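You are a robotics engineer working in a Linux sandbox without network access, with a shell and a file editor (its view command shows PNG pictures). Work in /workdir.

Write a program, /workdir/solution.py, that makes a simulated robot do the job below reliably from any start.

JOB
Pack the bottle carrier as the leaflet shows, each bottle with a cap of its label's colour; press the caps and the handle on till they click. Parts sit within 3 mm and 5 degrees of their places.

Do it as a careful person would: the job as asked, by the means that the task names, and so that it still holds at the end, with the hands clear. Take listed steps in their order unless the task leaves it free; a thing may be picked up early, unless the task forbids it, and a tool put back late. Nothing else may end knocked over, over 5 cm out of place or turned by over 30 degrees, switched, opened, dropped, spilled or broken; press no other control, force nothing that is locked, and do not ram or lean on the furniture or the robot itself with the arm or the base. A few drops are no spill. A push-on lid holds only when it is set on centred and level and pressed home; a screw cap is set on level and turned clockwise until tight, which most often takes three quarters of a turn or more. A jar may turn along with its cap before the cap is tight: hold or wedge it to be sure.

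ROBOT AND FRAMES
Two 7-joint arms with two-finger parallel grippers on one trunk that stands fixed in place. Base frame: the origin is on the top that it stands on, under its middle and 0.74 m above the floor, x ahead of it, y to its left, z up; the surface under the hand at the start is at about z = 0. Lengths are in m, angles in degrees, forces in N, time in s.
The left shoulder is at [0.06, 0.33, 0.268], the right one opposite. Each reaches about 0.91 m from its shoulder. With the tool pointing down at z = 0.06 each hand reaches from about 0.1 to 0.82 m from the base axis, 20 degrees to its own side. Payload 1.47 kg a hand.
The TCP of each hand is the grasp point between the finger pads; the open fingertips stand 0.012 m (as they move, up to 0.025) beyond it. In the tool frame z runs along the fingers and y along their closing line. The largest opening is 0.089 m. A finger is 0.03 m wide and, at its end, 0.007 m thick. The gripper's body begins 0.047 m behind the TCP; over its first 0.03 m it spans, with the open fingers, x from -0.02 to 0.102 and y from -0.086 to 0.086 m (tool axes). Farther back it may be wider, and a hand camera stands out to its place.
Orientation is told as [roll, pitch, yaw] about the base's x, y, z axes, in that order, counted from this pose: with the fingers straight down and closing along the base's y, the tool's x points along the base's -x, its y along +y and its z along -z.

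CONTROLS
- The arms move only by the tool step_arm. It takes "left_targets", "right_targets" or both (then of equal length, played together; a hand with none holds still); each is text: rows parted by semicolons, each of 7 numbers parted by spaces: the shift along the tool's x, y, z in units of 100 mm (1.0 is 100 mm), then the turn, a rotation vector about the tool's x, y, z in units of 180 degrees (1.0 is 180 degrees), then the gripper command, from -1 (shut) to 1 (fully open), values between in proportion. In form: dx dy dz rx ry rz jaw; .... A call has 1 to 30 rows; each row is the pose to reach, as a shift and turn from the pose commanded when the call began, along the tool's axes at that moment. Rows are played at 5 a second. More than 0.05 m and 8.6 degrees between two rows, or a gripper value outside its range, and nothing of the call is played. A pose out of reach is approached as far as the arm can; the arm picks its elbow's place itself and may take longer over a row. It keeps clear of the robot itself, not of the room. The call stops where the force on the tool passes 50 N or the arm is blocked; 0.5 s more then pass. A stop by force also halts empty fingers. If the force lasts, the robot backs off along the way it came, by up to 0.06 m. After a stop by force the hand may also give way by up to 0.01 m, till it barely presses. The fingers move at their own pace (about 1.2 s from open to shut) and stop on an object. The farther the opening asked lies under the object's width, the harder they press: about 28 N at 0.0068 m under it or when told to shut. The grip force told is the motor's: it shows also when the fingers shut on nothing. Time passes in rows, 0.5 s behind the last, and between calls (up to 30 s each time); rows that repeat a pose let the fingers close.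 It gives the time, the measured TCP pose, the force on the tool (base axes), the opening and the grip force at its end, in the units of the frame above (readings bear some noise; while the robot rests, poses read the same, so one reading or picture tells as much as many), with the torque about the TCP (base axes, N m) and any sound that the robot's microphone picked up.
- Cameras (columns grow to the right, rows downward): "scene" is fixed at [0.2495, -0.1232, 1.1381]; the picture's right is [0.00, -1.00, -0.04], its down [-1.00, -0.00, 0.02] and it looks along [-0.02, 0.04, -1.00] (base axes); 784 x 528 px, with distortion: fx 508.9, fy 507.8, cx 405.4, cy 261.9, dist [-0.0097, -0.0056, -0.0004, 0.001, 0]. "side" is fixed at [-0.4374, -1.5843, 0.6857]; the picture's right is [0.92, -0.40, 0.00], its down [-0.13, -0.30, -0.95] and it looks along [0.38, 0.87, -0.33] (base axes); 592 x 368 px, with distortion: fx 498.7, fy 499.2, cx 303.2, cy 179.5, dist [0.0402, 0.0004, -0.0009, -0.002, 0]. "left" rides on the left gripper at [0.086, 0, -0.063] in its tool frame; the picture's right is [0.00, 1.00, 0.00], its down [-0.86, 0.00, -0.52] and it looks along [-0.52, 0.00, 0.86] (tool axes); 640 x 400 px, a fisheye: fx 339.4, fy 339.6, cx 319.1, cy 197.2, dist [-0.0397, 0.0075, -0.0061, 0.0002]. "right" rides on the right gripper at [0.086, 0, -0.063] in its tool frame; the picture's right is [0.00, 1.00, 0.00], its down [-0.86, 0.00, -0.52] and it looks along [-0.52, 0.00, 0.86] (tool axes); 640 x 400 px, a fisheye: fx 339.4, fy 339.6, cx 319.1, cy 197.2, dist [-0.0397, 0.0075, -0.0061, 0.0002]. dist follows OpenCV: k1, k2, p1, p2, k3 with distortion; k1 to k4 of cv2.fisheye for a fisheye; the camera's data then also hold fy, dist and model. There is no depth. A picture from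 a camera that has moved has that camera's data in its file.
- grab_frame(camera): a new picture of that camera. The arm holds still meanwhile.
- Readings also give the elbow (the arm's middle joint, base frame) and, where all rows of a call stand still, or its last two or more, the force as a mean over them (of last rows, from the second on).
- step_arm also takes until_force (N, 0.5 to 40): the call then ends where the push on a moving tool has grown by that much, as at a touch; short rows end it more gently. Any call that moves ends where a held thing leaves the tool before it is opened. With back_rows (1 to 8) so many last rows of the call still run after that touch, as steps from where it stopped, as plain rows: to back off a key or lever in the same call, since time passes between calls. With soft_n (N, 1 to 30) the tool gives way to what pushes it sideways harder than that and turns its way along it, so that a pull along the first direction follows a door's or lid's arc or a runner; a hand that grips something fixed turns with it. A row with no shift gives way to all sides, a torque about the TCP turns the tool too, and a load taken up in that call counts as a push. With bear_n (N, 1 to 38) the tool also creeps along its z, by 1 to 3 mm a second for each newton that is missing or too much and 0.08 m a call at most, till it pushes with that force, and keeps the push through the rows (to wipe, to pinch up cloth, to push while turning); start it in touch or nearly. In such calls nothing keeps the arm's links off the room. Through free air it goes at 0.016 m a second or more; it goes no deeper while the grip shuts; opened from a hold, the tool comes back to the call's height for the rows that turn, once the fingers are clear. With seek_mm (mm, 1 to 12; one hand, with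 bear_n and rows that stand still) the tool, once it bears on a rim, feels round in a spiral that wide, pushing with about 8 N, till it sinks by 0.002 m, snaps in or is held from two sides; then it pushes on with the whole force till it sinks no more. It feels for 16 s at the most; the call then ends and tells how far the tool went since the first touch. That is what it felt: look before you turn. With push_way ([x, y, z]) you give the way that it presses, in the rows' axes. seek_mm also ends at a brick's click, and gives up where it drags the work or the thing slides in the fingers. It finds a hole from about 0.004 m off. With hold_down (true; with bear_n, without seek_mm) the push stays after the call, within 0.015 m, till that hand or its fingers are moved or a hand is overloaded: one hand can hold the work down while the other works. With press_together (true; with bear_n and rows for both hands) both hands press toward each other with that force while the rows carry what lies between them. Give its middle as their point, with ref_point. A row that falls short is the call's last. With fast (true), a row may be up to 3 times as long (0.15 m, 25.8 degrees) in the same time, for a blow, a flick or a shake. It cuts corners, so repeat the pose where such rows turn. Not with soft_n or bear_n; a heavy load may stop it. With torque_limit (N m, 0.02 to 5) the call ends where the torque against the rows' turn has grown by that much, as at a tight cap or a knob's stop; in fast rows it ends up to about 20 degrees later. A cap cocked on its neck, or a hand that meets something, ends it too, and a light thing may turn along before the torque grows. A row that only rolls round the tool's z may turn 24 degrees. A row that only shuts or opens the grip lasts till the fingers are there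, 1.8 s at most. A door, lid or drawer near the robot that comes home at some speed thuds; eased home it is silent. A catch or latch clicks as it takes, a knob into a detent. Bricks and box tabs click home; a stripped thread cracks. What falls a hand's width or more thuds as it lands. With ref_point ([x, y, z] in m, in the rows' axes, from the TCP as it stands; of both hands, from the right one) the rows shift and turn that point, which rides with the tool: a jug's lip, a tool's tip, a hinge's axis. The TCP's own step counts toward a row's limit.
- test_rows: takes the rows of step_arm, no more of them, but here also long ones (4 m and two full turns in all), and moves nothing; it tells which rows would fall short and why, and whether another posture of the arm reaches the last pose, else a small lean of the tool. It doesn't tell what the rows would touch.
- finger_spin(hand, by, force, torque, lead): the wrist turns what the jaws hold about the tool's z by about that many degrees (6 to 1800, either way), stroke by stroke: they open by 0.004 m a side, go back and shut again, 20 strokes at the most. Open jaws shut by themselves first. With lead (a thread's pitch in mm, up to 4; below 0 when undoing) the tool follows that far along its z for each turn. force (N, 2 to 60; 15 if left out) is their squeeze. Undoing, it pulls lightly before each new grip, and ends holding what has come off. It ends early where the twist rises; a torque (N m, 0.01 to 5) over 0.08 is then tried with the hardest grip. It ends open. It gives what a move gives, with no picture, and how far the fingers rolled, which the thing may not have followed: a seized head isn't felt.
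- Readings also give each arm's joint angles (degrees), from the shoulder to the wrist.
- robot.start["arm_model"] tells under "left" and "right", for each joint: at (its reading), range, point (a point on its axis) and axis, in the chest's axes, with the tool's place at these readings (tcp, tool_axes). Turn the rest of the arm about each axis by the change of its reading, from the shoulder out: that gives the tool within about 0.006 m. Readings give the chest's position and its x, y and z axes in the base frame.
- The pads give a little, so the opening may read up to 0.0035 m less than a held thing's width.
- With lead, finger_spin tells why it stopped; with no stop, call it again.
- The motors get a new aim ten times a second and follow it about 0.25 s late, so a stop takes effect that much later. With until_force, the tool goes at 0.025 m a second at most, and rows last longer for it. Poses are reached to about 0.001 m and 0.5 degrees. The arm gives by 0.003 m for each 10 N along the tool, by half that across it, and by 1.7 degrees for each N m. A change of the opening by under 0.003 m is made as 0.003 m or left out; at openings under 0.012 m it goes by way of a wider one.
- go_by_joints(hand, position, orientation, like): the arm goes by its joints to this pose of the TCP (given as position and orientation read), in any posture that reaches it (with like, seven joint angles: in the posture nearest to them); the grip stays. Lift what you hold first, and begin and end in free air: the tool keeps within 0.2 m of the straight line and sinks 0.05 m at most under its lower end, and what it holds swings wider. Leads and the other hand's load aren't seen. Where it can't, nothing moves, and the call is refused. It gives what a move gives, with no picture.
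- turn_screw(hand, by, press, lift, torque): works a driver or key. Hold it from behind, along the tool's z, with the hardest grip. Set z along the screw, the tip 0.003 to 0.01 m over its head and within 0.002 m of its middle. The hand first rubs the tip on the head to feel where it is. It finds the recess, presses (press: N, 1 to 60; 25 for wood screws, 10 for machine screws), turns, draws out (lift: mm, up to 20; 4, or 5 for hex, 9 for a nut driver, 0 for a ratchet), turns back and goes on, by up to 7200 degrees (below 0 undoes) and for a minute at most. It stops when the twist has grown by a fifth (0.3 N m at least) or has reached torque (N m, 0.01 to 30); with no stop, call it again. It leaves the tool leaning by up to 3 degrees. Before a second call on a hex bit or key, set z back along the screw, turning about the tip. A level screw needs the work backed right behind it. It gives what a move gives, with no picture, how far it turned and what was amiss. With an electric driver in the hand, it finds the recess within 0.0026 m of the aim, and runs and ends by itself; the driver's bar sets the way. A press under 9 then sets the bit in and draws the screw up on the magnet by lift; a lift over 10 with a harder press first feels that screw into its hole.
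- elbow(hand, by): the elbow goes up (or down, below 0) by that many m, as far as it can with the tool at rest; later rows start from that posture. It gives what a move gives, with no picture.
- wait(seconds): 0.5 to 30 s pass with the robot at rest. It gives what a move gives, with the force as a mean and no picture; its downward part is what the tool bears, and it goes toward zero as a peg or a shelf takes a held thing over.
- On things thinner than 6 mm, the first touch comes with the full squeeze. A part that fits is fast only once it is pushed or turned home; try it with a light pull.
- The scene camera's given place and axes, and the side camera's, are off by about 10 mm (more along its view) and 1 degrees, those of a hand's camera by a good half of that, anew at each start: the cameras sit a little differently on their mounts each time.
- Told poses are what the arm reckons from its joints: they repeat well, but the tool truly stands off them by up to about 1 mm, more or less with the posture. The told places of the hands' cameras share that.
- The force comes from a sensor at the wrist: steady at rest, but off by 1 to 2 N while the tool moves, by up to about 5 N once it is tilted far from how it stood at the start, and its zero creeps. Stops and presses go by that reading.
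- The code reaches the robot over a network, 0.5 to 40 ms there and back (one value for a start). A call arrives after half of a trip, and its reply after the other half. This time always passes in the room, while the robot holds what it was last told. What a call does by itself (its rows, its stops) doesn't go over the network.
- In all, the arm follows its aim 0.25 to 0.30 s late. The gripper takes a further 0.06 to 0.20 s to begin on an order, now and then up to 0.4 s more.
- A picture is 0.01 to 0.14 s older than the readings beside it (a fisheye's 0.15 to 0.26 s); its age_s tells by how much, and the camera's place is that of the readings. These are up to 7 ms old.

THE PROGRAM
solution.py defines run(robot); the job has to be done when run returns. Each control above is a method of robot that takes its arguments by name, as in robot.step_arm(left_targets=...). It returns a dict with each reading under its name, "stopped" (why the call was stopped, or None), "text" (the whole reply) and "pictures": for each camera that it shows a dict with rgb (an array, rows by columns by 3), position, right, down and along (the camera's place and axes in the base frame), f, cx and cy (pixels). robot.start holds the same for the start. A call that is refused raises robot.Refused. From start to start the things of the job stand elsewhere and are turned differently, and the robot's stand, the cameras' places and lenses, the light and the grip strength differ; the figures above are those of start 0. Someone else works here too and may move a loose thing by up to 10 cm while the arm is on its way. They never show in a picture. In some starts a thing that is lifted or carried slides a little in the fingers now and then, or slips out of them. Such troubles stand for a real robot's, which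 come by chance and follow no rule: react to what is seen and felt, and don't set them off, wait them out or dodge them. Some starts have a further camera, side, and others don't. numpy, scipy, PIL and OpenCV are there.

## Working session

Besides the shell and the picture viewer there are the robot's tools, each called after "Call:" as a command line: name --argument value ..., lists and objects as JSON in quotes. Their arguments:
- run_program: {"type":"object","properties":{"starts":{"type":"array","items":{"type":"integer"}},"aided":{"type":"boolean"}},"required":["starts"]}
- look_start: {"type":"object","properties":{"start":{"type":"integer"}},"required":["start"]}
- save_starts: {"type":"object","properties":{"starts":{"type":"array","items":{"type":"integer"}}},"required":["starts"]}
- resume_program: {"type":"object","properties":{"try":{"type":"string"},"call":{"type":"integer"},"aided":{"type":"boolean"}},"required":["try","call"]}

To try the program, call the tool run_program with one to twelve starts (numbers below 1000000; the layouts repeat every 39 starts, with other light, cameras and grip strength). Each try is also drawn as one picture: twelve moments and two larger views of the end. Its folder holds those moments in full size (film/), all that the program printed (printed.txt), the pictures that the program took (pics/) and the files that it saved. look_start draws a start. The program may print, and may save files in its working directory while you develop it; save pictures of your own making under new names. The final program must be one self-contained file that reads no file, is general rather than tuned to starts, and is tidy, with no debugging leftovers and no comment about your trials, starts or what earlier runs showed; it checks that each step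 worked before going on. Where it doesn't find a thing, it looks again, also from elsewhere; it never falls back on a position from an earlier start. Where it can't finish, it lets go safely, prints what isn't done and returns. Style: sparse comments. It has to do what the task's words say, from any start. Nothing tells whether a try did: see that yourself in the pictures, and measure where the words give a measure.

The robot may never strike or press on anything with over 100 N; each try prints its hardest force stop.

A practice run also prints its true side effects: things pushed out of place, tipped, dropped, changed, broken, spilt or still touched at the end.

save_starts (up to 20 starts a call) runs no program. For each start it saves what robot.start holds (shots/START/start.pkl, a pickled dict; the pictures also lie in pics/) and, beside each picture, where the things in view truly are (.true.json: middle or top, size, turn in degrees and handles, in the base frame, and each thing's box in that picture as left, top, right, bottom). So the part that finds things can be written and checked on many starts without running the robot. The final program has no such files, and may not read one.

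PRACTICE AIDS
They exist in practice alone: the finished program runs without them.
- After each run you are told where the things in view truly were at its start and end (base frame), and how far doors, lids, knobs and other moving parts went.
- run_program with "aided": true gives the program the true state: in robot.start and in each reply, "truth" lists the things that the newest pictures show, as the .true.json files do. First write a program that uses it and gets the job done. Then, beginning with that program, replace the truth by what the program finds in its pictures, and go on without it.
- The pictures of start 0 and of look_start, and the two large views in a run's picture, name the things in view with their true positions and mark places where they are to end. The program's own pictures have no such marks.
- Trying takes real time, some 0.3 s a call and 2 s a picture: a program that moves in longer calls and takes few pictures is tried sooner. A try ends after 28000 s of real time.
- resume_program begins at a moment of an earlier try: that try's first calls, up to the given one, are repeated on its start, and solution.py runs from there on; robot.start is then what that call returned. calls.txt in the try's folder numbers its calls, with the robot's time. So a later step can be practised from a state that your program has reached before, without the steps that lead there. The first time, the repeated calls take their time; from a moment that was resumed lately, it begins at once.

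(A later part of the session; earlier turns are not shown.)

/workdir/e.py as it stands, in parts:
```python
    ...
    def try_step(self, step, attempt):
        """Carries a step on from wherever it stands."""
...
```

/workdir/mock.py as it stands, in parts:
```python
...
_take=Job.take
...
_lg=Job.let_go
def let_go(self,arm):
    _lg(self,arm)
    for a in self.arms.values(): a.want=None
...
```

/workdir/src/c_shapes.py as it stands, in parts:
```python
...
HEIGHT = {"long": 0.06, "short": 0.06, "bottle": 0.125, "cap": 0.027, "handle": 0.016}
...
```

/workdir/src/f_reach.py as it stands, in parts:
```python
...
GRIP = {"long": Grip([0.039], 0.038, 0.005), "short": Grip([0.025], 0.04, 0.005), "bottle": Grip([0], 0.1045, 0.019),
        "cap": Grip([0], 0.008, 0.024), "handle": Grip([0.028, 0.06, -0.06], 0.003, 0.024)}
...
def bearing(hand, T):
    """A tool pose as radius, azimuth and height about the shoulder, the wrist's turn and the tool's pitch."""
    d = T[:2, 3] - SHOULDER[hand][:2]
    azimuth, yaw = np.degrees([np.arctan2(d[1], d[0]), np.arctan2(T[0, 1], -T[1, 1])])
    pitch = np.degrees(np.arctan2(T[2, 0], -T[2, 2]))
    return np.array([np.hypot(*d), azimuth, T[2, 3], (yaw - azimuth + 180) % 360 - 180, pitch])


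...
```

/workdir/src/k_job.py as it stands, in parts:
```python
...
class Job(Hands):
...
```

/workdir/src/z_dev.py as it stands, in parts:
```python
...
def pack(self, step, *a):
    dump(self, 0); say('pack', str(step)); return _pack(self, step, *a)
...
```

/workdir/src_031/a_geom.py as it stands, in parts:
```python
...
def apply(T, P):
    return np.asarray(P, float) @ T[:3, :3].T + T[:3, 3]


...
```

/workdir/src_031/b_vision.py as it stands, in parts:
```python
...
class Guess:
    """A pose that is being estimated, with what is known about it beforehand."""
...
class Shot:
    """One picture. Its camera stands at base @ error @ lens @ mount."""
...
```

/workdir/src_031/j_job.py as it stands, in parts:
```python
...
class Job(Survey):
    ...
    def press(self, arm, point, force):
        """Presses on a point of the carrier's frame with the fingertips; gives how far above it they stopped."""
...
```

```bash
cd /workdir && cat src/k_job.py src/z_dev.py; cat mock.py; cat build.sh
```

```text
# ---------------------------------------------------------------- the job

ENTRY = {"long": RIM - FLOOR, "short": RIM - FLOOR, "bottle": RIM - FLOOR, "cap": 0.125 - CAP_SEAT,
         "handle": PEG - HANDLE_SEAT}  # how far above its seat a part first meets the carrier
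NEAR_TRIES = 0.001 * np.array([(-1.2, 0), (-2.2, 0), (-1.7, 0.8), (-1.7, -0.8), (-4, 0), (-6, 0), (-8.5, 0)])
FAR_TRIES = 0.001 * np.array([(1.3, 0), (1.3, 1), (1.3, -1), (2.6, 0), (4, 0), (5.4, 0), (6.8, 0), (8.2, 0)])
SPIRAL = np.r_[[0 * EZ], 0.001 * circle(4), 0.002 * circle(8)]


def steps_for(order):
    """Each part with its seat in the carrier's frame, in the leaflet's order."""
    cells = [(colour, shift(CELL_X * (i - 1), y, FLOOR)) for i, colour in enumerate(order) for y in both(CELL_Y)]
    return ([Thing("long", T=shift(z=FLOOR))] + [Thing("short", T=planar(x, 0, 90, FLOOR)) for x in both(CELL_Y)]
            + [Thing("bottle", colour, T) for colour, T in cells]
            + [Thing("cap", colour, T @ shift(z=CAP_SEAT)) for colour, T in cells]
            + [Thing("handle", T=shift(z=HANDLE_SEAT))])


class Stuck(Exception):
    """The job cannot go on."""


class Job(Hands):
    unsure = None  # the arm that has yet to press the last part home
    fell_at = None

    def check_load(self, arm, shot):
        """Measures how the part lies in the fingers, where it may have slid down."""
        self.check_grip(arm)
        load, tried = arm.load, []
        if load.kind in HALF:
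            if (sighting := sight_end(shot, load, self.world.around(shot))) is not None:
                self.note("end", apply(inv(load.T), by_end(load, sighting)[:3, 3])[0], arm)  # dev
                arm.sighting, load.place.T = sighting, by_end(load, sighting)
            return
        for x, z in ((0, 0), (0, -0.005), (0, -0.01), (0.004, 0), (-0.004, 0), (-0.008, 0), (0.004, -0.005)):
            trial = load.at(load.T)
            trial.place.expect((0.003, 0.0004, 0.003, 0.3, 2, 0.1), pads_on(load))
            trial.place.T = load.T @ shift(x, 0, z)
            share, _ = fit([(shot, trial, self.world.around(shot))], [trial.place], (8, 4, 2.5))[0]
            tried.append((share - 2 * apart(trial.T, load.T)[0], trial))
        share, best = max(tried, key=lambda t: t[0])
        if share > 0.3:
            arm.load = best
        return share  # dev

    def lookouts(self, arm, room, T):
        """Poses near T from which the hand's camera has the carrier in view past the load, the best first."""
        carrier, ahead = self.world.one("carrier"), np.cross(EZ, T[:3, 1])

        def worth(P):
            shot = arm.preview(P)
            others = self.world.around(shot, arm.load, carrier)
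            seen = min(sight_of(shot, carrier, others)[0], len(outline_of(shot, carrier, others)[0]) / 400, 0.6)
            clear = np.isfinite(room.strain(P)) and room.free([P], arm.gap, arm.load) > 0.015
            if arm.load.kind in HALF:
                behind = 9 * end_line(shot, arm.load, np.linspace(-0.012, 0.012, 9))
                seen -= 0.25 * in_the_way(shot, self.world.around(shot)[1:], behind).any()
            return seen * clear - apart(P, T)[0]

        aside = {"handle": both(0.075), "long": both(0.075), "short": (0, *both(0.1))}.get(arm.load.kind, [0])
        offsets = itertools.product((0, -0.04, -0.08, -0.12, 0.04), aside, (0, 0.04))
        return sorted((shift(*(x * ahead + y * T[:3, 1] + z * EZ)) @ T for x, y, z in offsets), key=worth, reverse=True)

    def go_to_seat(self, arm, step):
        """Brings the part close over its seat; gives the seat as the hand's camera measures it there."""
        world, kind = self.world, step.kind
        for _ in range(4):
            carrier = self.need("carrier")[0]
            room, before = world.room(arm.hand), carrier.T
            for _, way in itertools.islice(self.ways_to_seat(room, kind, before @ step.T, inv(arm.load.T)), 6):
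                if path := self.plan(arm, room, self.lookouts(arm, room, way[0])[0], way):
                    break
            else:
                raise Trouble(f"the {step} cannot be brought to its seat")
            arm.travel(path, room)
            local = min(copies(kind, step.T), key=lambda F: apart(before @ F, way[1] @ arm.load.T)[1])
            shot = arm.look()
            self.check_load(arm, shot)
            if not world.follow(shot, carrier, arm.load):
                world.forget(carrier)
            elif apart(carrier.T, before)[0] < 0.012:
                break
        else:
            raise Trouble("the carrier was not found where it was looked for")
        over = shift(z=ENTRY[kind] + (0.014 if kind in ("bottle", "handle") else 0.022)) @ carrier.T @ local @ inv(arm.load.T)
        arm.move(pose((*over[:2, 3], arm.aim[2, 3]), over[:3, :3]))
        arm.way = way
        arm.lower(over)
        shot = arm.look()
        self.check_load(arm, shot)
        C = measure(shot, carrier, world.around(shot, arm.load, carrier), 0.0012, 0.4)
        carrier.place.T = planar(*C[:2, 3], yaw_of(C))
        if kind == "cap":
            bottle = Thing("bottle", step.colour, C @ local @ shift(z=-CAP_SEAT))
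            bottle.parts = bottle.parts[-1:]
            return measure(shot, bottle, [fingers_in(shot), arm.load], 0.0015, 0) @ shift(z=CAP_SEAT)
        return C @ local

    def height(self, arm, seat, point=(0, 0, 0)):
        """How far a point of the load is above the level of its seat."""
        return apply(inv(seat) @ arm.pose @ arm.load.T, point)[2]

    def aim_load(self, arm, L, point):
        """Brings the load to the pose L, till that point of it is as near sideways as the arm gets."""
        T = L @ inv(arm.load.T)
        for _ in range(3):
            arm.line(T)
            miss = apply(inv(L) @ arm.pose @ arm.load.T, point) - point
            if abs(miss[1]) < 0.0003:
                break
            T = shift(*L[:3, 1] * -miss[1]) @ T

    def gauge_on_rim(self, arm, seat):
        """Rests each end of a divider on the rim beside its groove, which shows how it hangs in the fingers."""
        kind, lows = arm.load.kind, []
        rim, held, span = seat @ shift(0, 0.02 if kind == "long" else 0.006, ENTRY[kind]), inv(arm.load.T), HALF[kind] - 0.009
        up = self.height(arm, rim)
        arm.line(rim @ shift(z=up) @ held)
        for end in (-1, 1):
            arm.line(rim @ shift(end * 0.009, 0, up) @ held)
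            free = arm.wrench  # dev
            if not arm.feel(rim @ shift(end * 0.009, 0, -0.014) @ held, 2, 0.002):
                raise Trouble(f"the {arm.load} did not meet the rim")
            self.note("rim", end * 0.001, arm, seat, end * span * EX, free)  # dev
            lows.append(self.height(arm, rim, end * span * EX))
            up = self.height(arm, rim) + 0.007
            arm.line(rim @ shift(end * 0.009, 0, up) @ held)
        arm.line(rim @ shift(z=up) @ held)
        pads = pads_on(arm.load)
        slope = (lows[1] - lows[0]) / (2 * span)
        sunk = np.mean(lows) + slope * pads[0, 3]
        arm.load.place.T = arm.load.T @ pads @ shift(z=-sunk) @ turn(EY, np.degrees(slope)) @ inv(pads)
        arm.load.place.T = by_end(arm.load, arm.sighting)

    def slot_in(self, arm, seat):
        """Sets one corner of a divider in its groove, then the other, and lowers it."""
        self.gauge_on_rim(arm, seat)
        kind, held = arm.load.kind, inv(arm.load.T)
        near, rim = HALF[kind] * EX, ENTRY[kind]
        tilt = np.degrees(0.0035 / HALF[kind])

        def corner_at(x, y, z, pitch, yaw=0.0):
            return seat @ shift(HALF[kind] + x, y, rim + z) @ turn(EZ, yaw) @ turn(EY, pitch) @ shift(-HALF[kind])

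        def sinks(depth):
            free = arm.wrench
            arm.line(shift(z=-depth) @ arm.aim)
            self.note("peck", depth, arm, seat, near * (1 if depth < 0.0062 else -1), free)  # dev
            met = (arm.wrench - free)[2] > 1.8 or (arm.wrench - free)[3:] @ seat[:3, 1] > 0.16
            if met:
                arm.line(shift(z=depth) @ arm.aim)
            return not met

        for x, y in NEAR_TRIES:
            self.aim_load(arm, corner_at(x, y, 0.002, tilt), near)
            if sinks(0.006):
                break
        else:
            raise Trouble(f"the {arm.load} did not find its groove")
        y = apply(inv(seat) @ arm.pose @ arm.load.T, near)[1]
        for misses, (x, side) in enumerate(FAR_TRIES + (x, 0)):
            yaw = np.degrees((y - side) / 2 / HALF[kind])
            arm.line(corner_at(x, y, -0.004, tilt, yaw) @ held)
            if sinks(0.0065):
                break
        else:
            raise Trouble(f"the {arm.load} did not find its second groove")
        free = arm.wrench
        arm.line(corner_at(x - 0.0004, y, -0.009, 0, yaw) @ held)
        self.note("level", 0, arm, seat, -near, free)  # dev
        if misses and (arm.wrench - free)[3:] @ seat[:3, 1] > 0.17:
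            raise Trouble(f"the {arm.load} turned in the fingers")
        low = corner_at(x - 0.0004, y, LET_GO[kind] - rim, 0, yaw) @ held
        for wide in (0.0012, 0.0018, 0.0025, 0.0025):
            touched = arm.feel(low, 4, 0.003)
            self.note("down", wide, arm, seat, 0 * EX)  # dev
            if not touched or arm.pose[2, 3] < low[2, 3] + 0.004:
                return
            pressed = pose((*low[:2, 3], arm.pose[2, 3] - 0.004), low[:3, :3])
            arm.play([shift(*wide * d) @ pressed for d in circle(10)] + [pressed])
            self.note("wig", wide, arm, seat, 0 * EX)  # dev
        raise Trouble(f"the {arm.load} sticks")

    def push_in(self, arm, seat, tries):
        """Feels for the opening, and lowers the part till it rests within reach of its seat."""
        kind, held = arm.load.kind, inv(arm.load.T)
        for offset in SPIRAL[:tries]:
            here = shift(*offset) @ seat
            arm.line(shift(z=ENTRY[kind] + 0.003) @ here @ held)
            free = arm.wrench  # dev
            if not arm.feel(shift(z=ENTRY[kind] - 0.007) @ here @ held, 3.5, 0.0015):
                arm.feel(shift(z=-0.003) @ here @ held, 5, 0.004)
            self.note("push", offset[0], arm, seat, 0 * EX, free)  # dev
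            if self.height(arm, seat) < ENTRY[kind] / 2:
                return
            arm.line(pose((*arm.aim[:2, 3], (shift(z=ENTRY[kind] + 0.003) @ here @ held)[2, 3]), arm.aim[:3, :3]))
        raise Trouble(f"the {arm.load} did not go in")

    def note(self, *a): pass  # dev

    def press(self, arm, point, force):
        """Presses on a point of the carrier's frame with the fingertips; gives how far above it they stopped."""
        world = self.world
        at, room = apply(world.one("carrier").T, point), world.room(arm.hand)
        arm.opening, ways = 0.0, []
        for yaw, pitch in itertools.product(range(0, 360, 15), (0, -15, 15, 30)):
            T = planar(*at[:2], yaw, at[2] + 0.006) @ FLIP @ turn(EY, pitch) @ shift(-0.013 * np.sign(-pitch), 0, -tip(0))
            ways.append(way_down(T, OVER - at[2] + 0.01))
        for _, way in itertools.islice(room.visits(ways, 0.0), 6):
            if path := self.plan(arm, room, way[0], way[1:]):
                break
        else:
            raise Trouble("the fingertips cannot get there")
        arm.travel(path, room)
        arm.grip(0)
        arm.way = way
        arm.feel(way[1], force, 0.01) or arm.feel(shift(z=-0.012 - 0.0007 * force) @ way[1], force, 0.0015)
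        height = arm.pose[2, 3] - way[1][2, 3] + 0.006
        arm.back_out()
        return height

    def press_home(self, arm, step):
        """Presses on a part in its seat till it is home, as its height or its click tells."""
        kind, snaps = step.kind, arm.snaps
        top = apply(step.T, ({"long": 0.012, "short": 0.025}.get(kind, 0), 0, HEIGHT[kind]))
        for force in (38, 40, 40) if kind in ("cap", "handle") else (8, 15, 25):
            height = self.press(arm, top, force)
            self.note("height", height, arm)  # dev
            if arm.snaps > snaps or -0.001 < height < (0.0032 if kind == "cap" else 0.005):
                return True
            if height < 0:
                return False
        raise Stuck(f"the {step} stays {1000 * height:.0f} mm too high")

    def pack(self, step, attempt):
        kind = step.kind
        arm = next((arm for arm in self.arms.values() if arm.load), None) or self.fetch(step)
        seat = self.go_to_seat(arm, step)
        snaps = arm.snaps
        if kind in HALF:
            self.slot_in(arm, seat)
        else:
            self.push_in(arm, seat, 13 if attempt else 5)
        if kind in ("cap", "handle") and arm.snaps == snaps:
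            arm.feel(shift(z=-0.014) @ arm.aim, 17, 0.001)
        self.check_grip(arm)
        self.unsure = None if kind == "bottle" or (kind == "cap" and arm.snaps > snaps) else arm
        self.world.packed.append(step)
        self.let_go(arm)

    def recover(self, step):
        """After a mishap: backs the hands out, and notes a part that has left the fingers."""
        for arm in self.arms.values():
            if arm.load:
                arm.grip(0)
            if arm.load and not arm.holds(arm.load.width):
                self.fell_at, arm.load = (arm.pose @ arm.load.T)[:3, 3], None
                print(f"{step}: it fell")
                seats = [apply(carrier.T, step.T[:3, 3]) for carrier in self.world.all("carrier")]
                if any(np.linalg.norm((self.fell_at - seat)[:2]) < 0.012 for seat in seats):
                    self.world.packed.append(step)
                    self.unsure = arm
                else:
                    self.world.leave(step)
            arm.back_out()

    def try_step(self, step, attempt):
        """Carries a step on from wherever it stands."""
        world = self.world
        if attempt:
            self.recover(step)
        for arm in self.arms.values():
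            if arm.load and (arm.load.was or attempt % 3 == 0):
                arm.failures += 1.5
                self.set_down(arm)
        if step not in world.packed:
            if self.fell_at is not None:
                point, self.fell_at = self.fell_at * (1, 1, 0), None
                self.view(point, 0.4)
                self.search(step.kind, step.colour, world.due[step.kind, step.colour])
            self.pack(step, attempt)
        if self.unsure and not self.press_home(self.unsure, step):
            world.packed.remove(step)
            world.leave(step)
            self.fell_at = apply(world.one("carrier").T, step.T[:3, 3])
            raise Trouble("it is not in its seat")
        self.unsure = self.fell_at = None

    def do(self, step):
        for attempt in range(9):
            try:
                return self.try_step(step, attempt)
            except Trouble as trouble:
                print(f"{step}: {trouble}")
        raise Stuck(f"the {step} could not be packed")

    def stand_clear(self):
        """Sets down whatever is still held and takes both arms aside."""
        for arm in self.arms.values():
            for action in (arm.back_out, lambda: arm.load and self.set_down(arm), lambda: self.park(arm)):
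                try:
                    action()
                except Trouble as trouble:
                    print(trouble)

    def work(self):
        steps = steps_for(COLOURS)
        try:
            self.prepare()
            steps = steps_for(self.order or COLOURS)
            del steps[:len(self.world.packed)]  # dev
            while steps:
                self.do(steps[0])
                steps.pop(0)
        except (Trouble, Stuck) as trouble:
            print(f"Stopped: {trouble}")
        self.stand_clear()
        print("Not done: " + ", ".join(map(str, steps)) if steps else "The carrier is packed.")


def run(robot):
    Job(robot).work()


# ---- development only
import pickle, time, traceback, os
np.set_printoptions(suppress=True, precision=2, linewidth=220)
DEV = dict(n=0, t=0, job=None, pics=0, cpu=time.process_time())
def pv(T): v = to_vec(T); return np.r_[v[:3] * 1e3, np.degrees(v[3:])].round(2)
_print = print
def say(*a): _print(f"[{DEV['n']} t{DEV['t']:.0f} p{DEV['pics']}]", *a, file=open('log.txt', 'a'), flush=True)
def print(*a, **k): say('!!', *a); _print(*[str(x)[:130] for x in a])
_call = Arm.call
def call(self, control, **k):
    r = _call(self, control, **k); DEV['n'] += 1; DEV['t'] = r.get('time', DEV['t'])
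    if r.get('heard'): say('   heard', r['heard'])
    if control == 'test_rows' and 'short' in r['text']: say('   test_rows', r['text'][:150])
    if control == 'elbow': say('   elbow', self.hand, k['by'], r[self.hand + '_elbow'])
    if control == 'grab_frame': DEV['pics'] += 1; DEV['pic'] = r['pictures'][k['camera']]
    return r
Arm.call = call
_look = Arm.look
def look(self):
    s = _look(self); j = DEV['job']; s.n = DEV['pics']; w = j.world
    ok, jpg = cv2.imencode('.png', DEV['pic']['rgb'][..., ::-1])
    pickle.dump(dict(pic={**DEV['pic'], 'rgb': None}, png=jpg, hand=self.hand, tool=s.base, gap=s.gap, upset=w.upset, mount=self.mount.T, slots=list(w.slots), due=dict(w.due),
                     things=[(t.kind, t.colour, t.T) for t in w.things], packed=[(t.kind, t.colour, t.T) for t in w.packed],
                     load=self.load and (self.load.kind, self.load.colour, self.load.T)), open(f"s{s.n:03d}.pkl", 'wb'))
    return s
Arm.look = look
def wrap(cls, name, show):
    f = getattr(cls, name) if cls else globals()[name]
    def g(*a, **k):
        r = f(*a, **k); m = show(r, *a)
        if m: say(name, *m)
        return r
    setattr(cls, name, g) if cls else globals().__setitem__(name, g)
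def brief(t): return f"{(t.colour or '')[:1]}{t.kind[:3]}{'^' * t.tipped}({t.T[0,3]*1e3:.0f},{t.T[1,3]*1e3:.0f})"
_see = World.see
def see(self, shot, load=None):
    old = {id(t): (t, t.T) for t in self.things}; r = _see(self, shot, load)
    m = ['+' + brief(t) for t in self.things if id(t) not in old] + ['-' + brief(t) for t, _ in old.values() if t not in self.things]
    m += ['~' + brief(t) + '%.0f' % (1e3 * apart(t.T, T)[0]) for t, T in old.values() if apart(t.T, T)[0] > 0.008]
    if m: say('see', shot.hand, *m)
    return r
World.see = see
wrap(Survey, 'calibrate', lambda r, s, arm: (arm.hand, pv(arm.mount.T), pv(s.world.one('carrier').T)))
wrap(Survey, 'prepare', lambda r, s: (s.order, *[brief(t) for t in s.world.things]))
wrap(Hands, 'go_over', lambda r, s, step: ('=====', str(step), r[0].hand, brief(r[1]), 'direct' if r[3] else 'INDIRECT', bearing(r[0].hand, r[0].way[1])))
wrap(Hands, 'set_down', lambda r, s, arm: (brief(s.world.things[-1]), arm.bearing))
wrap(Job, 'check_load', lambda r, s, arm, shot: r is not None and (round(r, 2), pv(arm.load.T @ FLIP), arm.gap))
wrap(Job, 'go_to_seat', lambda r, s, arm, step: (bearing(arm.hand, arm.aim),))
wrap(None, 'measure', lambda r, shot, thing, *a: (str(thing), pv(inv(thing.T) @ r)))
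def note(self, what, x, arm, seat=None, point=None, free=None):
    if seat is None: return say('  ', what, round(x * 1e3, 1))
    w = arm.wrench - (0 if free is None else free); R = seat[:3, :3]
    say('  ', what, round(x * 1e3, 1), 'at', (apply(inv(seat) @ arm.pose @ arm.load.T, point) - point) * 1e3, 'rot', pv(inv(seat) @ arm.pose @ arm.load.T)[3:], 'F', w[:3] @ R, 'M', w[3:] @ R)
Job.note = note
wrap(Arm, 'grip', lambda r, s, o: (o, s.gap, s.reply[s.hand + '_finger_force']))
def plain(t): return t and (t.kind, t.colour, t.T, (getattr(t, 'width', 0), getattr(t, 'was', 0)))
def dump(j, i):
    w = j.world
    st = dict(upset=w.upset, fell_at=j.fell_at, order=j.order, slots=w.slots, wall=w.wall, due=w.due, things=[plain(t) for t in w.things], packed=[plain(t) for t in w.packed],
              arms={h: {**{k: v for k, v in vars(a).items() if k not in ('robot', 'mount', 'load', 'reply', 'shot', 'other')}, 'reply': {k: v for k, v in a.reply.items() if k not in ('pictures',)}, 'mount': a.mount.T, 'load': plain(a.load)} for h, a in j.arms.items()})
    pickle.dump(st, open(f"state{DEV['n']}.pkl", 'wb'))
def restore(j, st):
    w = j.world; j.order = st['order']; w.slots = st['slots']; w.wall = st['wall']; w.due = st['due']; w.upset = st.get('upset', False); j.fell_at = st.get('fell_at')
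    for k in HALF: w.due.setdefault((k, None), sum(s[0] == k for s in w.slots))
    w.packed += [Thing(k, c, T) for k, c, T, _ in st['packed']]; w.things = [w.model(k, c).at(T) for k, c, T, _ in st['things']]
    for t in w.things: t.merit = 1
    for h, a in j.arms.items():
        d = dict(st['arms'][h]); a.mount.T = d.pop('mount'); l = d.pop('load'); a.load = l and Thing(l[0], l[1], l[2], hand=h); vars(a).update(d)
        if l: a.load.width, a.load.was = l[3] if isinstance(l[3], tuple) else (GRIP[l[0]].width, 0)
    j.look_from_above()
    for a in j.arms.values(): a.look()
_pack = Job.try_step
def pack(self, step, *a):
    dump(self, 0); say('pack', str(step)); return _pack(self, step, *a)
Job.try_step = pack
STATE = None
_prepare = Survey.prepare
def prepare(self):
    if STATE is None: return _prepare(self)
    import base64; restore(self, pickle.loads(base64.b64decode(STATE)))
Survey.prepare = prepare
_init = Survey.__init__
def init(self, robot):
    if STATE is not None:
        import base64; st = pickle.loads(base64.b64decode(STATE))
        robot.start = {**st['arms']['left']['reply'], **robot.start, 'arm_model': {h: {'axis': [[0, 0, 1]] * 7} for h in HANDS}}
    _init(self, robot); DEV['job'] = self
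Survey.__init__ = init
_run = run
def run(robot):
    try: _run(robot)
    except Exception as e: say(traceback.format_exc()); _print('CRASH', repr(e)[:150])
    say('end cpu', round(time.process_time() - DEV['cpu']))
_slot = World.set_slot
def set_slot(self, slot, filled):
    if filled != (slot in self.slots): say('slot', slot, filled)
    _slot(self, slot, filled)
World.set_slot = set_slot
DROPS = {}
_check = Hands.check_grip
def check_grip(arm):
    _check(arm)
    j = DEV['job']; key = len(j.world.packed)
    if DROPS.get(key):
        x, y, z, pitch = DROPS[key].pop(0)
        T = planar(x, y, 0, z) @ turn(EZ, bearing(arm.hand, shift(x, y))[1]) @ FLIP @ turn(EY, arm.bearing[4] + pitch)
        room = j.world.room(arm.hand); arm.travel(j.plan(arm, room, T), room); arm.grip(0.08); arm.call('wait', seconds=2); arm.grip(0); say('DEV DROP'); _check(arm)
Hands.check_grip = staticmethod(check_grip)
from dev import *
import dev, types
LAY=pickle.load(open('/workdir/lay.pkl','rb'))
class Refused(Exception): pass
def mock_job(k, verbose=False, jitter=None):
    st=pickle.load(open(f'/workdir/shots/{k}/start.pkl','rb'))
    rb=types.SimpleNamespace(start=st,Refused=Refused)
    j=Job(rb); w=j.world; j.order=COLOURS; j.stats=dict(rows=0,parks=0,wall=9,apart=9)
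    for kind,c,T in LAY[k]:
        if jitter is not None and kind=='carrier': T=shift(*jitter)@T
        if kind=='short': continue
        if kind=='long':
            sh=[U for q,_,U in LAY[k] if q=='short'][0]; T=planar(*T[:2,3],yaw_of(T))
            if apply(inv(T),sh[:3,3])[1]>0: T=T@turn(EZ,180)
            kind,T='rack',T@shift(y=-0.04)
        t=w.model(kind,c).at(T); t.merit=1; w.things.append(t)
        if kind=='leaflet':
            wall=T@inv(LEAN)@shift(y=0.22); ahead=-apply(inv(wall),list(SHOULDER.values()))[:,1].max(); w.wall=wall@shift(y=max(0,0.16-ahead))
    for a in j.arms.values(): a.shot=Shot(st['pictures'][a.hand],a.mount,a.hand,a.pose,a.gap); a.job=j; a.reply=dict(a.reply)
    return j
def play(self,path,**o):
    self.parked=False; j=self.job; j.stats['rows']+=len(path)+3; b=self.bearing[3]
    for T in path:
        n=bearing(self.hand,T)[3]; b=n+360*round((b-n)/360)
    j.stats['apart']=min(j.stats['apart'],self.off_other(path)); j.stats['wall']=min(j.stats['wall'],min(Room.off_wall(types.SimpleNamespace(hand=self.hand,wall=j.world.wall),T) for T in path))
    T=self.aim=path[-1]; r=self.reply; h=self.hand
    r[h+'_position']=T[:3,3]; r[h+'_orientation']=Rotation.from_matrix(T[:3,:3]@DOWN).as_euler('xyz',degrees=True)
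    r[h+'_joint angles']=[0]*6+[b*self.wrist_sense]; r[h+'_elbow']=bones(h,T)[1]; r[h+'_finger_gap']=self.opening or (GRIP[self.want].width if getattr(self,'want',None) else 0)
    return False
Arm.play=play
Arm.call=lambda self,c,**k: dict(self.reply,text='')
def look(self): self.job.checked+=self.job.world.things; return self.preview(self.aim)
Arm.look=look
Survey.look=lambda self,arm: arm.look()
Survey.look_from_above=lambda self: None
World.follow=lambda *a: True
dev.measure=lambda shot,thing,*a: thing.T
dev.sight_end=lambda *a: None
dev.seat_camera=lambda s: None
dev.fit=lambda *a: None
Job.check_load=lambda *a: None
Job.slot_in=lambda self,arm,seat: arm.line(shift(z=LET_GO[arm.load.kind])@seat@inv(arm.load.T))
Job.push_in=lambda self,arm,seat,n: arm.line(seat@inv(arm.load.T))
_take=Job.take
def take(self,step):
    for a in self.arms.values(): a.want=step.kind
    r=_take(self,step); self.log.append(f"{r.hand[0]}{bearing(r.hand,r.aim)[4]:.0f}"); return r
Job.take=take
_lg=Job.let_go
def let_go(self,arm):
    _lg(self,arm)
    for a in self.arms.values(): a.want=None
Job.let_go=let_go
def one(k,jitter=None):
    j=mock_job(k,jitter=jitter); j.log=[]; t0=time.time(); msg='ok'
    try:
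        j.prepare()
        for step in steps_for(COLOURS):
            msg=str(step); j.pack(step,0)
        for a in j.arms.values(): j.park(a)
        msg='ok'
    except Trouble as t: msg='FAIL '+msg+': '+str(t)
    return j,f"{k:2d} {msg} rows {j.stats['rows']} wall {j.stats['wall']:.3f} apart {j.stats['apart']:.2f} {time.time()-t0:.0f}s "+' '.join(j.log)
def two(k): return one(k)[1]
if __name__=='__main__':
    from multiprocessing import Pool
    ks=[int(a) for a in sys.argv[1:]] or range(39)
    for r in Pool(2).imap(two,ks): print(r,flush=True)
#!/bin/bash
cd /workdir
if [ "$1" = final ]; then cat src/[a-y]_*.py | grep -v '# dev$' > solution.py; else cat src/[a-z]_*.py > solution.py; fi
if [ -n "$1" ] && [ "$1" != final ]; then echo "STATE = '$(base64 -w0 $1)'" >> solution.py; fi
python -m py_compile solution.py && python chk.py; wc -l solution.py
```

```bash
cd /workdir && cat dev.py ed.py lg.sh chk.py | head -120; cat t38.py t26.py t39.py; nproc
```

```text
import glob,pickle,sys,time
exec(''.join(open(f).read() for f in sorted(glob.glob('/workdir/src/[a-y]_*.py'))))
from mont import mont
def load(run,h,mount=None):
    L=pickle.load(open(glob.glob(f'/workdir/runs/{run}*/log.pkl')[0],'rb'));out=[];last=None;cmd=None
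    mount=mount or Guess(np.eye(4),(0.006,)*3+(0.6,)*3)
    for n,k,r in L:
        if n=='grab_frame':
            if h in r['pictures']:
                s=Shot(r['pictures'][h],mount,h if h in HANDS else None,read_pose(last,h) if h in HANDS else None,last.get(h+'_finger_gap',0));s.rgb=r['pictures'][h]['rgb'].astype(np.float32);s.read=last;s.cmd=cmd;out.append(s)
        else:
            last=r
            if 'cmd' in r: cmd=pose(*r['cmd'])
    return out
def bgr(s,sc=1,gamma=0.75):
    im=(255*(s.rgb[...,::-1]/255)**gamma).astype(np.uint8)
    return cv2.resize(im,None,fx=sc,fy=sc,interpolation=cv2.INTER_CUBIC) if sc!=1 else im.copy()
def dots(im,uv,sc,col):
    for u in uv:
        if np.all(abs(u)<5000): cv2.circle(im,tuple(np.round(((u+0.5)*sc-0.5)*16).astype(int)),12,col,-1,cv2.LINE_AA,4)
np.set_printoptions(suppress=True,precision=2,linewidth=200)
def rect(s,O,A,B,ar,br,res=0.00025,step=0.01,gamma=0.7):
    a=np.arange(ar[0],ar[1],res);b=np.arange(br[1],br[0],-res)
    P=np.array(O)+a[None,:,None]*np.array(A)+b[:,None,None]*np.array(B)
    uv=s.project(P).astype(np.float32)
    im=cv2.remap(bgr(s,1,gamma),uv[...,0],uv[...,1],cv2.INTER_CUBIC)
    if not step: return im
    ov=im.copy()
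    for v in np.arange(np.ceil(ar[0]/step),ar[1]/step)*step:
        x=int(round((v-ar[0])/res));cv2.line(ov,(x,0),(x,im.shape[0]),(255,255,0),1);cv2.putText(im,'%d'%round(v*1e3),(x+1,10),0,0.35,(0,255,255))
    for v in np.arange(np.ceil(br[0]/step),br[1]/step)*step:
        y=int(round((br[1]-v)/res));cv2.line(ov,(0,y),(im.shape[1],y),(255,255,0),1);cv2.putText(im,'%d'%round(v*1e3),(0,y-1),0,0.35,(0,255,255))
    return cv2.addWeighted(im,0.75,ov,0.25,0)

import json
def start_shot(k,cam):
    st=pickle.load(open(f'/workdir/shots/{k}/start.pkl','rb'));hand=cam if cam in HANDS else None
    s=Shot(st['pictures'][cam],Guess(np.eye(4),(0.004,)*3+(0.5,)*3 if hand else (0.01,0.01,0.015,1,1,1)),hand,read_pose(st,cam) if hand else None,st.get(cam+'_finger_gap',0))
    s.rgb=st['pictures'][cam]['rgb'].astype(np.float32);s.st=st
    s.truth={}
    for c in st['pictures']:
        for t in json.load(open(f'/workdir/shots/{k}/pics/000_{c}.true.json'))['things']: s.truth[(t['name'],*t['centre'])]=t
    s.truth=list(s.truth.values())
    return s
def classes(s):
    col=dict(table=(70,70,70),red=(0,0,255),blue=(255,80,0),green=(0,255,0),wood=(0,170,230),paper=(255,255,255))
    return np.clip(sum(s.looks[k][...,None]*np.array(c) for k,c in col.items()),0,255).astype(np.uint8)
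def overlay(s,views,sc=1.5,reach=2.5,im=None):
    im=bgr(s,sc) if im is None else im
    for sh,th,ot in views:
        if sh is not s: continue
        X,out,e,tr=edges_of(s,th,ot,reach)
        dots(im,s.pixel(X),sc,(0,0,255));dots(im,e[tr>0.5],sc,(255,255,0))
    return im
def pv(T): v=to_vec(T);return np.r_[v[:3]*1e3,np.degrees(v[3:])].round(2)
def sd(g): v=np.sqrt(np.diag(g.cover));return np.r_[v[:3]*1e3,np.degrees(v[3:])].round(2)

def saved(run,n):
    d=pickle.load(open(rundir(run)+f'/s{n:03d}.pkl','rb'))
    rgb=cv2.imdecode(d['png'],1)[...,::-1]
    s=Shot({**d['pic'],'rgb':rgb},Guess(d['mount'],(0.001,)*3+(0.1,)*3),d['hand'],d['tool'],d['gap']);s.rgb=rgb.astype(np.float32)
    w=World();w.upset=d.get("upset");w.slots=d['slots'];w.due=d['due'];w.things=[w.model(k,c).at(T) for k,c,T in d['things']];w.packed+=[Thing(k,c,T) for k,c,T in d["packed"]]
    load=d['load'] and Thing(*d['load'],hand=d['hand'])
    return s,w,load
def show(run,ns,name='v/a.png',sc=1.0,cols=2,draw=True):
    ims=[]
    for n in ns:
        s,w,load=saved(run,n);al=w.around(s,load);im=bgr(s,sc)
        if draw:
            for t in al:
                try: X=outline_of(s,t,al)[0];dots(im,s.pixel(X),sc,(255,255,0) if not t.hand else (255,0,255))
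                except Exception as e: pass
        cv2.putText(im,str(n),(5,20),0,0.7,(255,255,255),2);ims.append(im)
    while len(ims)%cols: ims.append(0*ims[0])
    cv2.imwrite(name,np.vstack([np.hstack(ims[i:i+cols]) for i in range(0,len(ims),cols)]))
def rundir(run):
    a=str(run).split('.'); return glob.glob(f'/workdir/runs/{int(a[0]):03d}_'+(f'start{a[1]}' if len(a)>1 else '*'))[0]
def sub(f,a,b):
    f='/workdir/src/'+f; s=open(f).read(); assert s.count(a)==1,(f,s.count(a),a); open(f,'w').write(s.replace(a,b))
def between(f,a,b,new):
    f='/workdir/src/'+f; s=open(f).read(); assert s.count(a)==1,(f,s.count(a),a); i=s.index(a); j=s.index(b,i+len(a)) if b else len(s); open(f,'w').write(s[:i]+new+s[j:])
#!/bin/bash
# lg.sh RUN [pattern]: short digest of each try of a run
for d in /workdir/runs/$(printf %03d $1)_start*; do echo "== $(basename $d) $(tail -1 $d/log.txt | cut -c1-40)"; grep -E "${2:-!!|thud|Error|crack}" $d/log.txt | cut -c1-${3:-170}; done
import symtable,builtins,sys,ast
src=open('solution.py').read(); top=symtable.symtable(src,'s','exec')
known={s.get_name() for s in top.get_symbols() if s.is_assigned() or s.is_imported() or s.is_namespace()}|set(dir(builtins))|{'__class__','__classdict__'}
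used=set()
def walk(t):
    for s in t.get_symbols():
        if s.is_referenced() and s.is_global():
            used.add(s.get_name())
            if s.get_name() not in known: print('UNDEFINED',s.get_name(),'in',t.get_name())
        if t.get_type()=='function' and s.is_local() and not s.is_referenced() and not s.is_parameter() and s.get_name()[0] not in '_.' and not any(s.get_name() in str(getattr(c,'get_frees',tuple)()) for c in t.get_children()): print('unused',s.get_name(),'in',t.get_name())
    for c in t.get_children(): walk(c)
walk(top)
tree=ast.parse(src)
attrs={n.attr for n in ast.walk(tree) if isinstance(n,ast.Attribute) and isinstance(n.ctx,ast.Store)}|{n.name for n in ast.walk(tree) if isinstance(n,ast.FunctionDef)}
for n in ast.walk(tree):
    if isinstance(n,ast.Attribute) and isinstance(n.value,ast.Name) and n.value.id in('self','arm','world','room') and n.attr not in attrs: print('ATTR?',n.value.id,n.attr,n.lineno)
if len(sys.argv)>1:
    loads={n.attr for n in ast.walk(tree) if isinstance(n,ast.Attribute) and isinstance(n.ctx,ast.Load)}|{n.id for n in ast.walk(tree) if isinstance(n,ast.Name) and isinstance(n.ctx,ast.Load)}
    print('never used:',sorted((attrs|known-set(dir(builtins)))-loads))
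from dev import *
import dev
from multiprocessing import Pool
LAY=pickle.load(open('lay.pkl','rb'))
def one(d):
    k=int(d.split('start')[1]); run=f"{int(d[5:8])}.{k}"; out=[]
    for f in sorted(glob.glob(d+'/s0*.pkl'))[2::2]:
        n=int(f[-7:-4]); s,w,load=saved(run,n)
        if len(w.packed)>8: break
        w.things=[t for t in w.things if (t.kind,t.colour)!=('cap','green')]
        al=w.around(s,load); eye=s.camera[:3,3]; table=table_in(s)
        true=[w.model('cap','green').at(T) for q,c,T in LAY[k%39] if (q,c)==('cap','green')]
        got=find(s,w.model('cap','green'),al,lambda P: table(P)&(np.linalg.norm(P-eye,axis=1)<0.62),2)
        for t in true:
            if np.linalg.norm(t.T[:3,3]-eye)<0.5 and sight_of(s,t,al)[0]>0.9:
                m=[g for g in got if apart(g.T,t.T)[0]<0.012]
                out.append(('hit' if m else 'miss',run,n,m[0].merit if m else 0))
        out+=[('false',run,n,g.merit,(g.T[:2,3]*1e3).round()) for g in got if min(apart(g.T,t.T)[0] for t in true)>0.02]
    return out
if __name__=='__main__':
    ds=sorted(glob.glob('runs/03[01]_*')+glob.glob('runs/028_*'))
    R=sum(Pool(2).map(one,ds),[]); C=collections.Counter(r[0] for r in R); print(C, 'merit',np.percentile([r[3] for r in R if r[0]=='hit'],[5,25,50]))
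    print('miss',collections.Counter(r[1] for r in R if r[0]=='miss')); print([(r[1],r[2],round(float(r[3]),2),*map(int,r[4])) for r in R if r[0]=='false'][:14])
from dev import *
from multiprocessing import Pool
NAME={'oil bottle':('bottle','green'),'vinegar bottle':('bottle','red'),'must bottle':('bottle','blue'),'wooden bottle carrier':('carrier',None)}
def key(n):
    if n in NAME: return NAME[n]
    if 'cap' in n: return ('cap',n.split()[0])
    if 'handle' in n: return ('handle',None)
    if n=='short divider': return ('rack',None)
def one(k):
    out=[]
    for cam in ('left','right','scene'):
        s=start_shot(k,cam)
        if s.hand: s.mount=Guess(np.eye(4),(0.004,0.004,0.009,0.5,0.5,0.5)); seat_camera(s)
        w=World(); w.see(s)
        for t in w.things:
            if t.kind=='leaflet': out.append((k,cam,'leaflet',0,t.merit)); continue
            d=[np.hypot(*(np.array(u['centre'][:2])-t.T[:2,3])) for u in s.truth if key(u['name'])==(t.kind,t.colour)]
            out.append((k,cam,str(t),min(d) if d else -1,t.merit))
    return out
if __name__=='__main__':
    R=sum(Pool(2).map(one,range(39)),[])
    import collections
    print(collections.Counter((r[1]=='scene',r[2].split()[-1]) for r in R if r[3]<(0.05 if r[1]=='scene' else 0.02)))
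    for r in R:
        if r[3]>=(0.05 if r[1]=='scene' else 0.02) : print(r)
from dev import *
import types
def job_from(run,n):
    st=pickle.load(open(rundir(run)+f'/state{n}.pkl','rb')); k=int(run.split('.')[1])
    start=pickle.load(open(f'/workdir/shots/{k%39}/start.pkl','rb'))
    j=Job(types.SimpleNamespace(start=start)); w=j.world; j.order = st['order']; w.slots = st['slots']; w.wall = st['wall']; w.due = st['due']
    w.packed += [Thing(k, c, T) for k, c, T, _ in st['packed']]; w.things = [w.model(k, c).at(T) for k, c, T, _ in st['things']]
    for h, a in j.arms.items():
        d = dict(st['arms'][h]); a.mount.T = d.pop('mount'); l = d.pop('load'); a.load = l and Thing(l[0], l[1], l[2], hand=h); vars(a).update(d)
    return j
if __name__=='__main__':
    j=job_from('31.20',375)
    for a in j.arms.values(): print(a.hand,a.bearing,a.reply[a.hand+'_elbow'],a.reply[a.hand+'_joint angles'],'\n',bones(a.hand,a.aim)[[1,4,6,9]].round(3).tolist())
    print(a.off_other([a.aim]))
    j=job_from('31.22',577); w=j.world; t=w.one('handle'); print(pv(t.T),pv(w.one('carrier').T),pv(w.one('leaflet').T))
    for h in HANDS:
        room=w.room(h,t); res=[]
        for p in PITCHES:
            G=grip_on('handle',p)
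            put=next(j.ways_to_put(w.room(h),'handle',w.one('carrier').T@shift(z=HANDLE_SEAT),G),(np.inf,))[0]
            for F in copies('handle',t.T):
                way=way_to_take(F@G,OVER); gap=0.038
                P=apply(inv(way[1]),room.cloud); d,i,n=min((b.distance(P).min(),i,b.distance(P).argmin()) for i,b in enumerate(hand_shape(gap)))
                res.append((round(room.free([way[1]],gap)*1e3,1),p,round(yaw_of(F)),round(max(room.strain(T) for T in way),1),round(put,1),i,(room.cloud[n]*1e3).round()))
        for r in sorted(res,key=lambda r:-r[0])[:4]: print(h,*r)
2
```

```bash
cd /workdir && python - <<'EOF'
s=open('mock.py').read()
s=s.replace("Survey.look_from_above=lambda self: None","def lfa(self): self.overview=Shot(self.robot.start['pictures']['scene'],Guess(np.eye(4),(0,)*6))\nSurvey.look_from_above=lfa")
s=s.replace("""r=_take(self,step); self.log.append(f"{r.hand[0]}{bearing(r.hand,r.aim)[4]:.0f}"); return r""","""r,d=_take(self,step); self.log.append(f"{r.hand[0]}{bearing(r.hand,r.aim)[4]:.0f}"+'*'*(not d)); return r,d""")
s=s.replace("def let_go(self,arm):\n    _lg(self,arm)","def let_go(self,arm,*x):\n    _lg(self,arm,*x)")
s=s.replace("msg=str(step); j.pack(step,0)","msg=str(step); j.try_step(step,0)")
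s=s.replace("_take=Job.take","Job.press_home=lambda self,arm,step: self.press(arm,apply(step.T,({'long': 0.012, 'short': 0.025}.get(step.kind, 0), 0, HEIGHT[step.kind])),8) is not None\n_take=Job.take")
s=s.replace("r[h+'_finger_gap']=self.opening or (GRIP[self.want].width if getattr(self,'want',None) else 0)","r[h+'_finger_gap']=self.opening or getattr(self,'want',None) or 0")
s=s.replace("""    for a in self.arms.values(): a.want=step.kind
""","")
s=s.replace("Job.take=take","""Job.take=take
_go=Job.go_over
def go_over(self,step):
    r=_go(self,step); r[0].want=r[2].width; return r
Job.go_over=go_over""")
open('mock.py','w').write(s)
EOF
export OMP_NUM_THREADS=1; time python mock.py 0 22 20 24
```

```text
 0 ok rows 2571 wall 0.038 apart 0.17 34s r30 r0 r0 r0 r0 l0 l-20 l0 l0 r0 r-10 r-20 r-30 r0 r-30 r0
22 ok rows 2495 wall 0.043 apart 0.20 30s r30 r0 r-20 r0 r0 r0 r0 r-10 r0 r0 r-30 r0 r-10 r0 r-20 r0
20 ok rows 2612 wall 0.049 apart 0.21 30s r30 r0 r-20 r0 r0 r0 r0 r-10 r-10 r0 r20 r0 r-10 r-10 r-30 r0
24 ok rows 2445 wall 0.061 apart 0.20 34s r30 r0 r0 l0 l-20 l0 l0 l0 l0 l0 r-10 r0 r-30 r0 r0 l0
real	1m8.319s
user	2m6.181s
sys	0m0.242s
```

```bash
cd /workdir && ./build.sh | grep -v unused; export OMP_NUM_THREADS=1; (nohup python mock.py > mock.out 2>&1 &)
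```

```text
2086 solution.py
```

Call:
run_program --starts '[22]'

```text
start 22: the program ran to its end; ended at 963 s after 650 calls; force stops 0; side effects: none; picture: runs/032_start22/film.png
truly, at the start (base frame, m): wooden bottle carrier middle [0.268, -0.185, 0.089], turned -88.0 degrees; long divider middle [0.357, -0.386, 0.038], turned -98.0 degrees; short divider middle [0.278, -0.376, 0.038], turned -98.0 degrees; short divider middle [0.317, -0.381, 0.038], turned -98.0 degrees; oil bottle middle [0.344, 0.121, 0.063], turned -167.0 degrees; oil bottle middle [0.109, -0.008, 0.063], turned 116.0 degrees; vinegar bottle middle [0.306, 0.008, 0.063], turned 176.0 degrees; vinegar bottle middle [0.372, 0.028, 0.063], turned -12.0 degrees; must bottle middle [0.077, -0.186, 0.063], turned -160.0 degrees; must bottle middle [0.039, 0.095, 0.063], turned -63.0 degrees; green bottle cap middle [0.176, -0.683, 0.014], turned 51.0 degrees; green bottle cap middle [0.14, -0.42, 0.014], turned 54.0 degrees; red bottle cap middle [0.189, -0.461, 0.014], turned -163.0 degrees; red bottle cap middle [0.266, -0.539, 0.014], turned 40.0 degrees; blue bottle cap middle [0.201, -0.36, 0.014], turned 152.0 degrees; blue bottle cap middle [0.435, -0.309, 0.014], turned -171.0 degrees
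truly, at the end (base frame, m): wooden bottle carrier middle [0.272, -0.183, 0.089], turned -87.0 degrees; long divider middle [0.272, -0.183, 0.038], turned -87.0 degrees; short divider middle [0.274, -0.207, 0.038], turned 3.0 degrees; short divider middle [0.271, -0.158, 0.038], turned 3.0 degrees; oil bottle middle [0.246, -0.135, 0.071], turned -164.0 degrees; oil bottle middle [0.294, -0.133, 0.071], turned 79.0 degrees; vinegar bottle middle [0.297, -0.181, 0.071], turned 119.0 degrees; vinegar bottle middle [0.248, -0.183, 0.071], turned 51.0 degrees; must bottle middle [0.251, -0.232, 0.071], turned -142.0 degrees; must bottle middle [0.298, -0.231, 0.071], turned 30.0 degrees; green bottle cap middle [0.246, -0.135, 0.124], turned 173.0 degrees; green bottle cap middle [0.294, -0.133, 0.124], turned 77.0 degrees; red bottle cap middle [0.297, -0.181, 0.124], turned -72.0 degrees; red bottle cap middle [0.248, -0.183, 0.124], turned 133.0 degrees; blue bottle cap middle [0.298, -0.231, 0.124], turned -130.0 degrees; blue bottle cap middle [0.251, -0.232, 0.124], turned -147.0 degrees
green cap: the green cap is not where it was
The carrier is packed.
```

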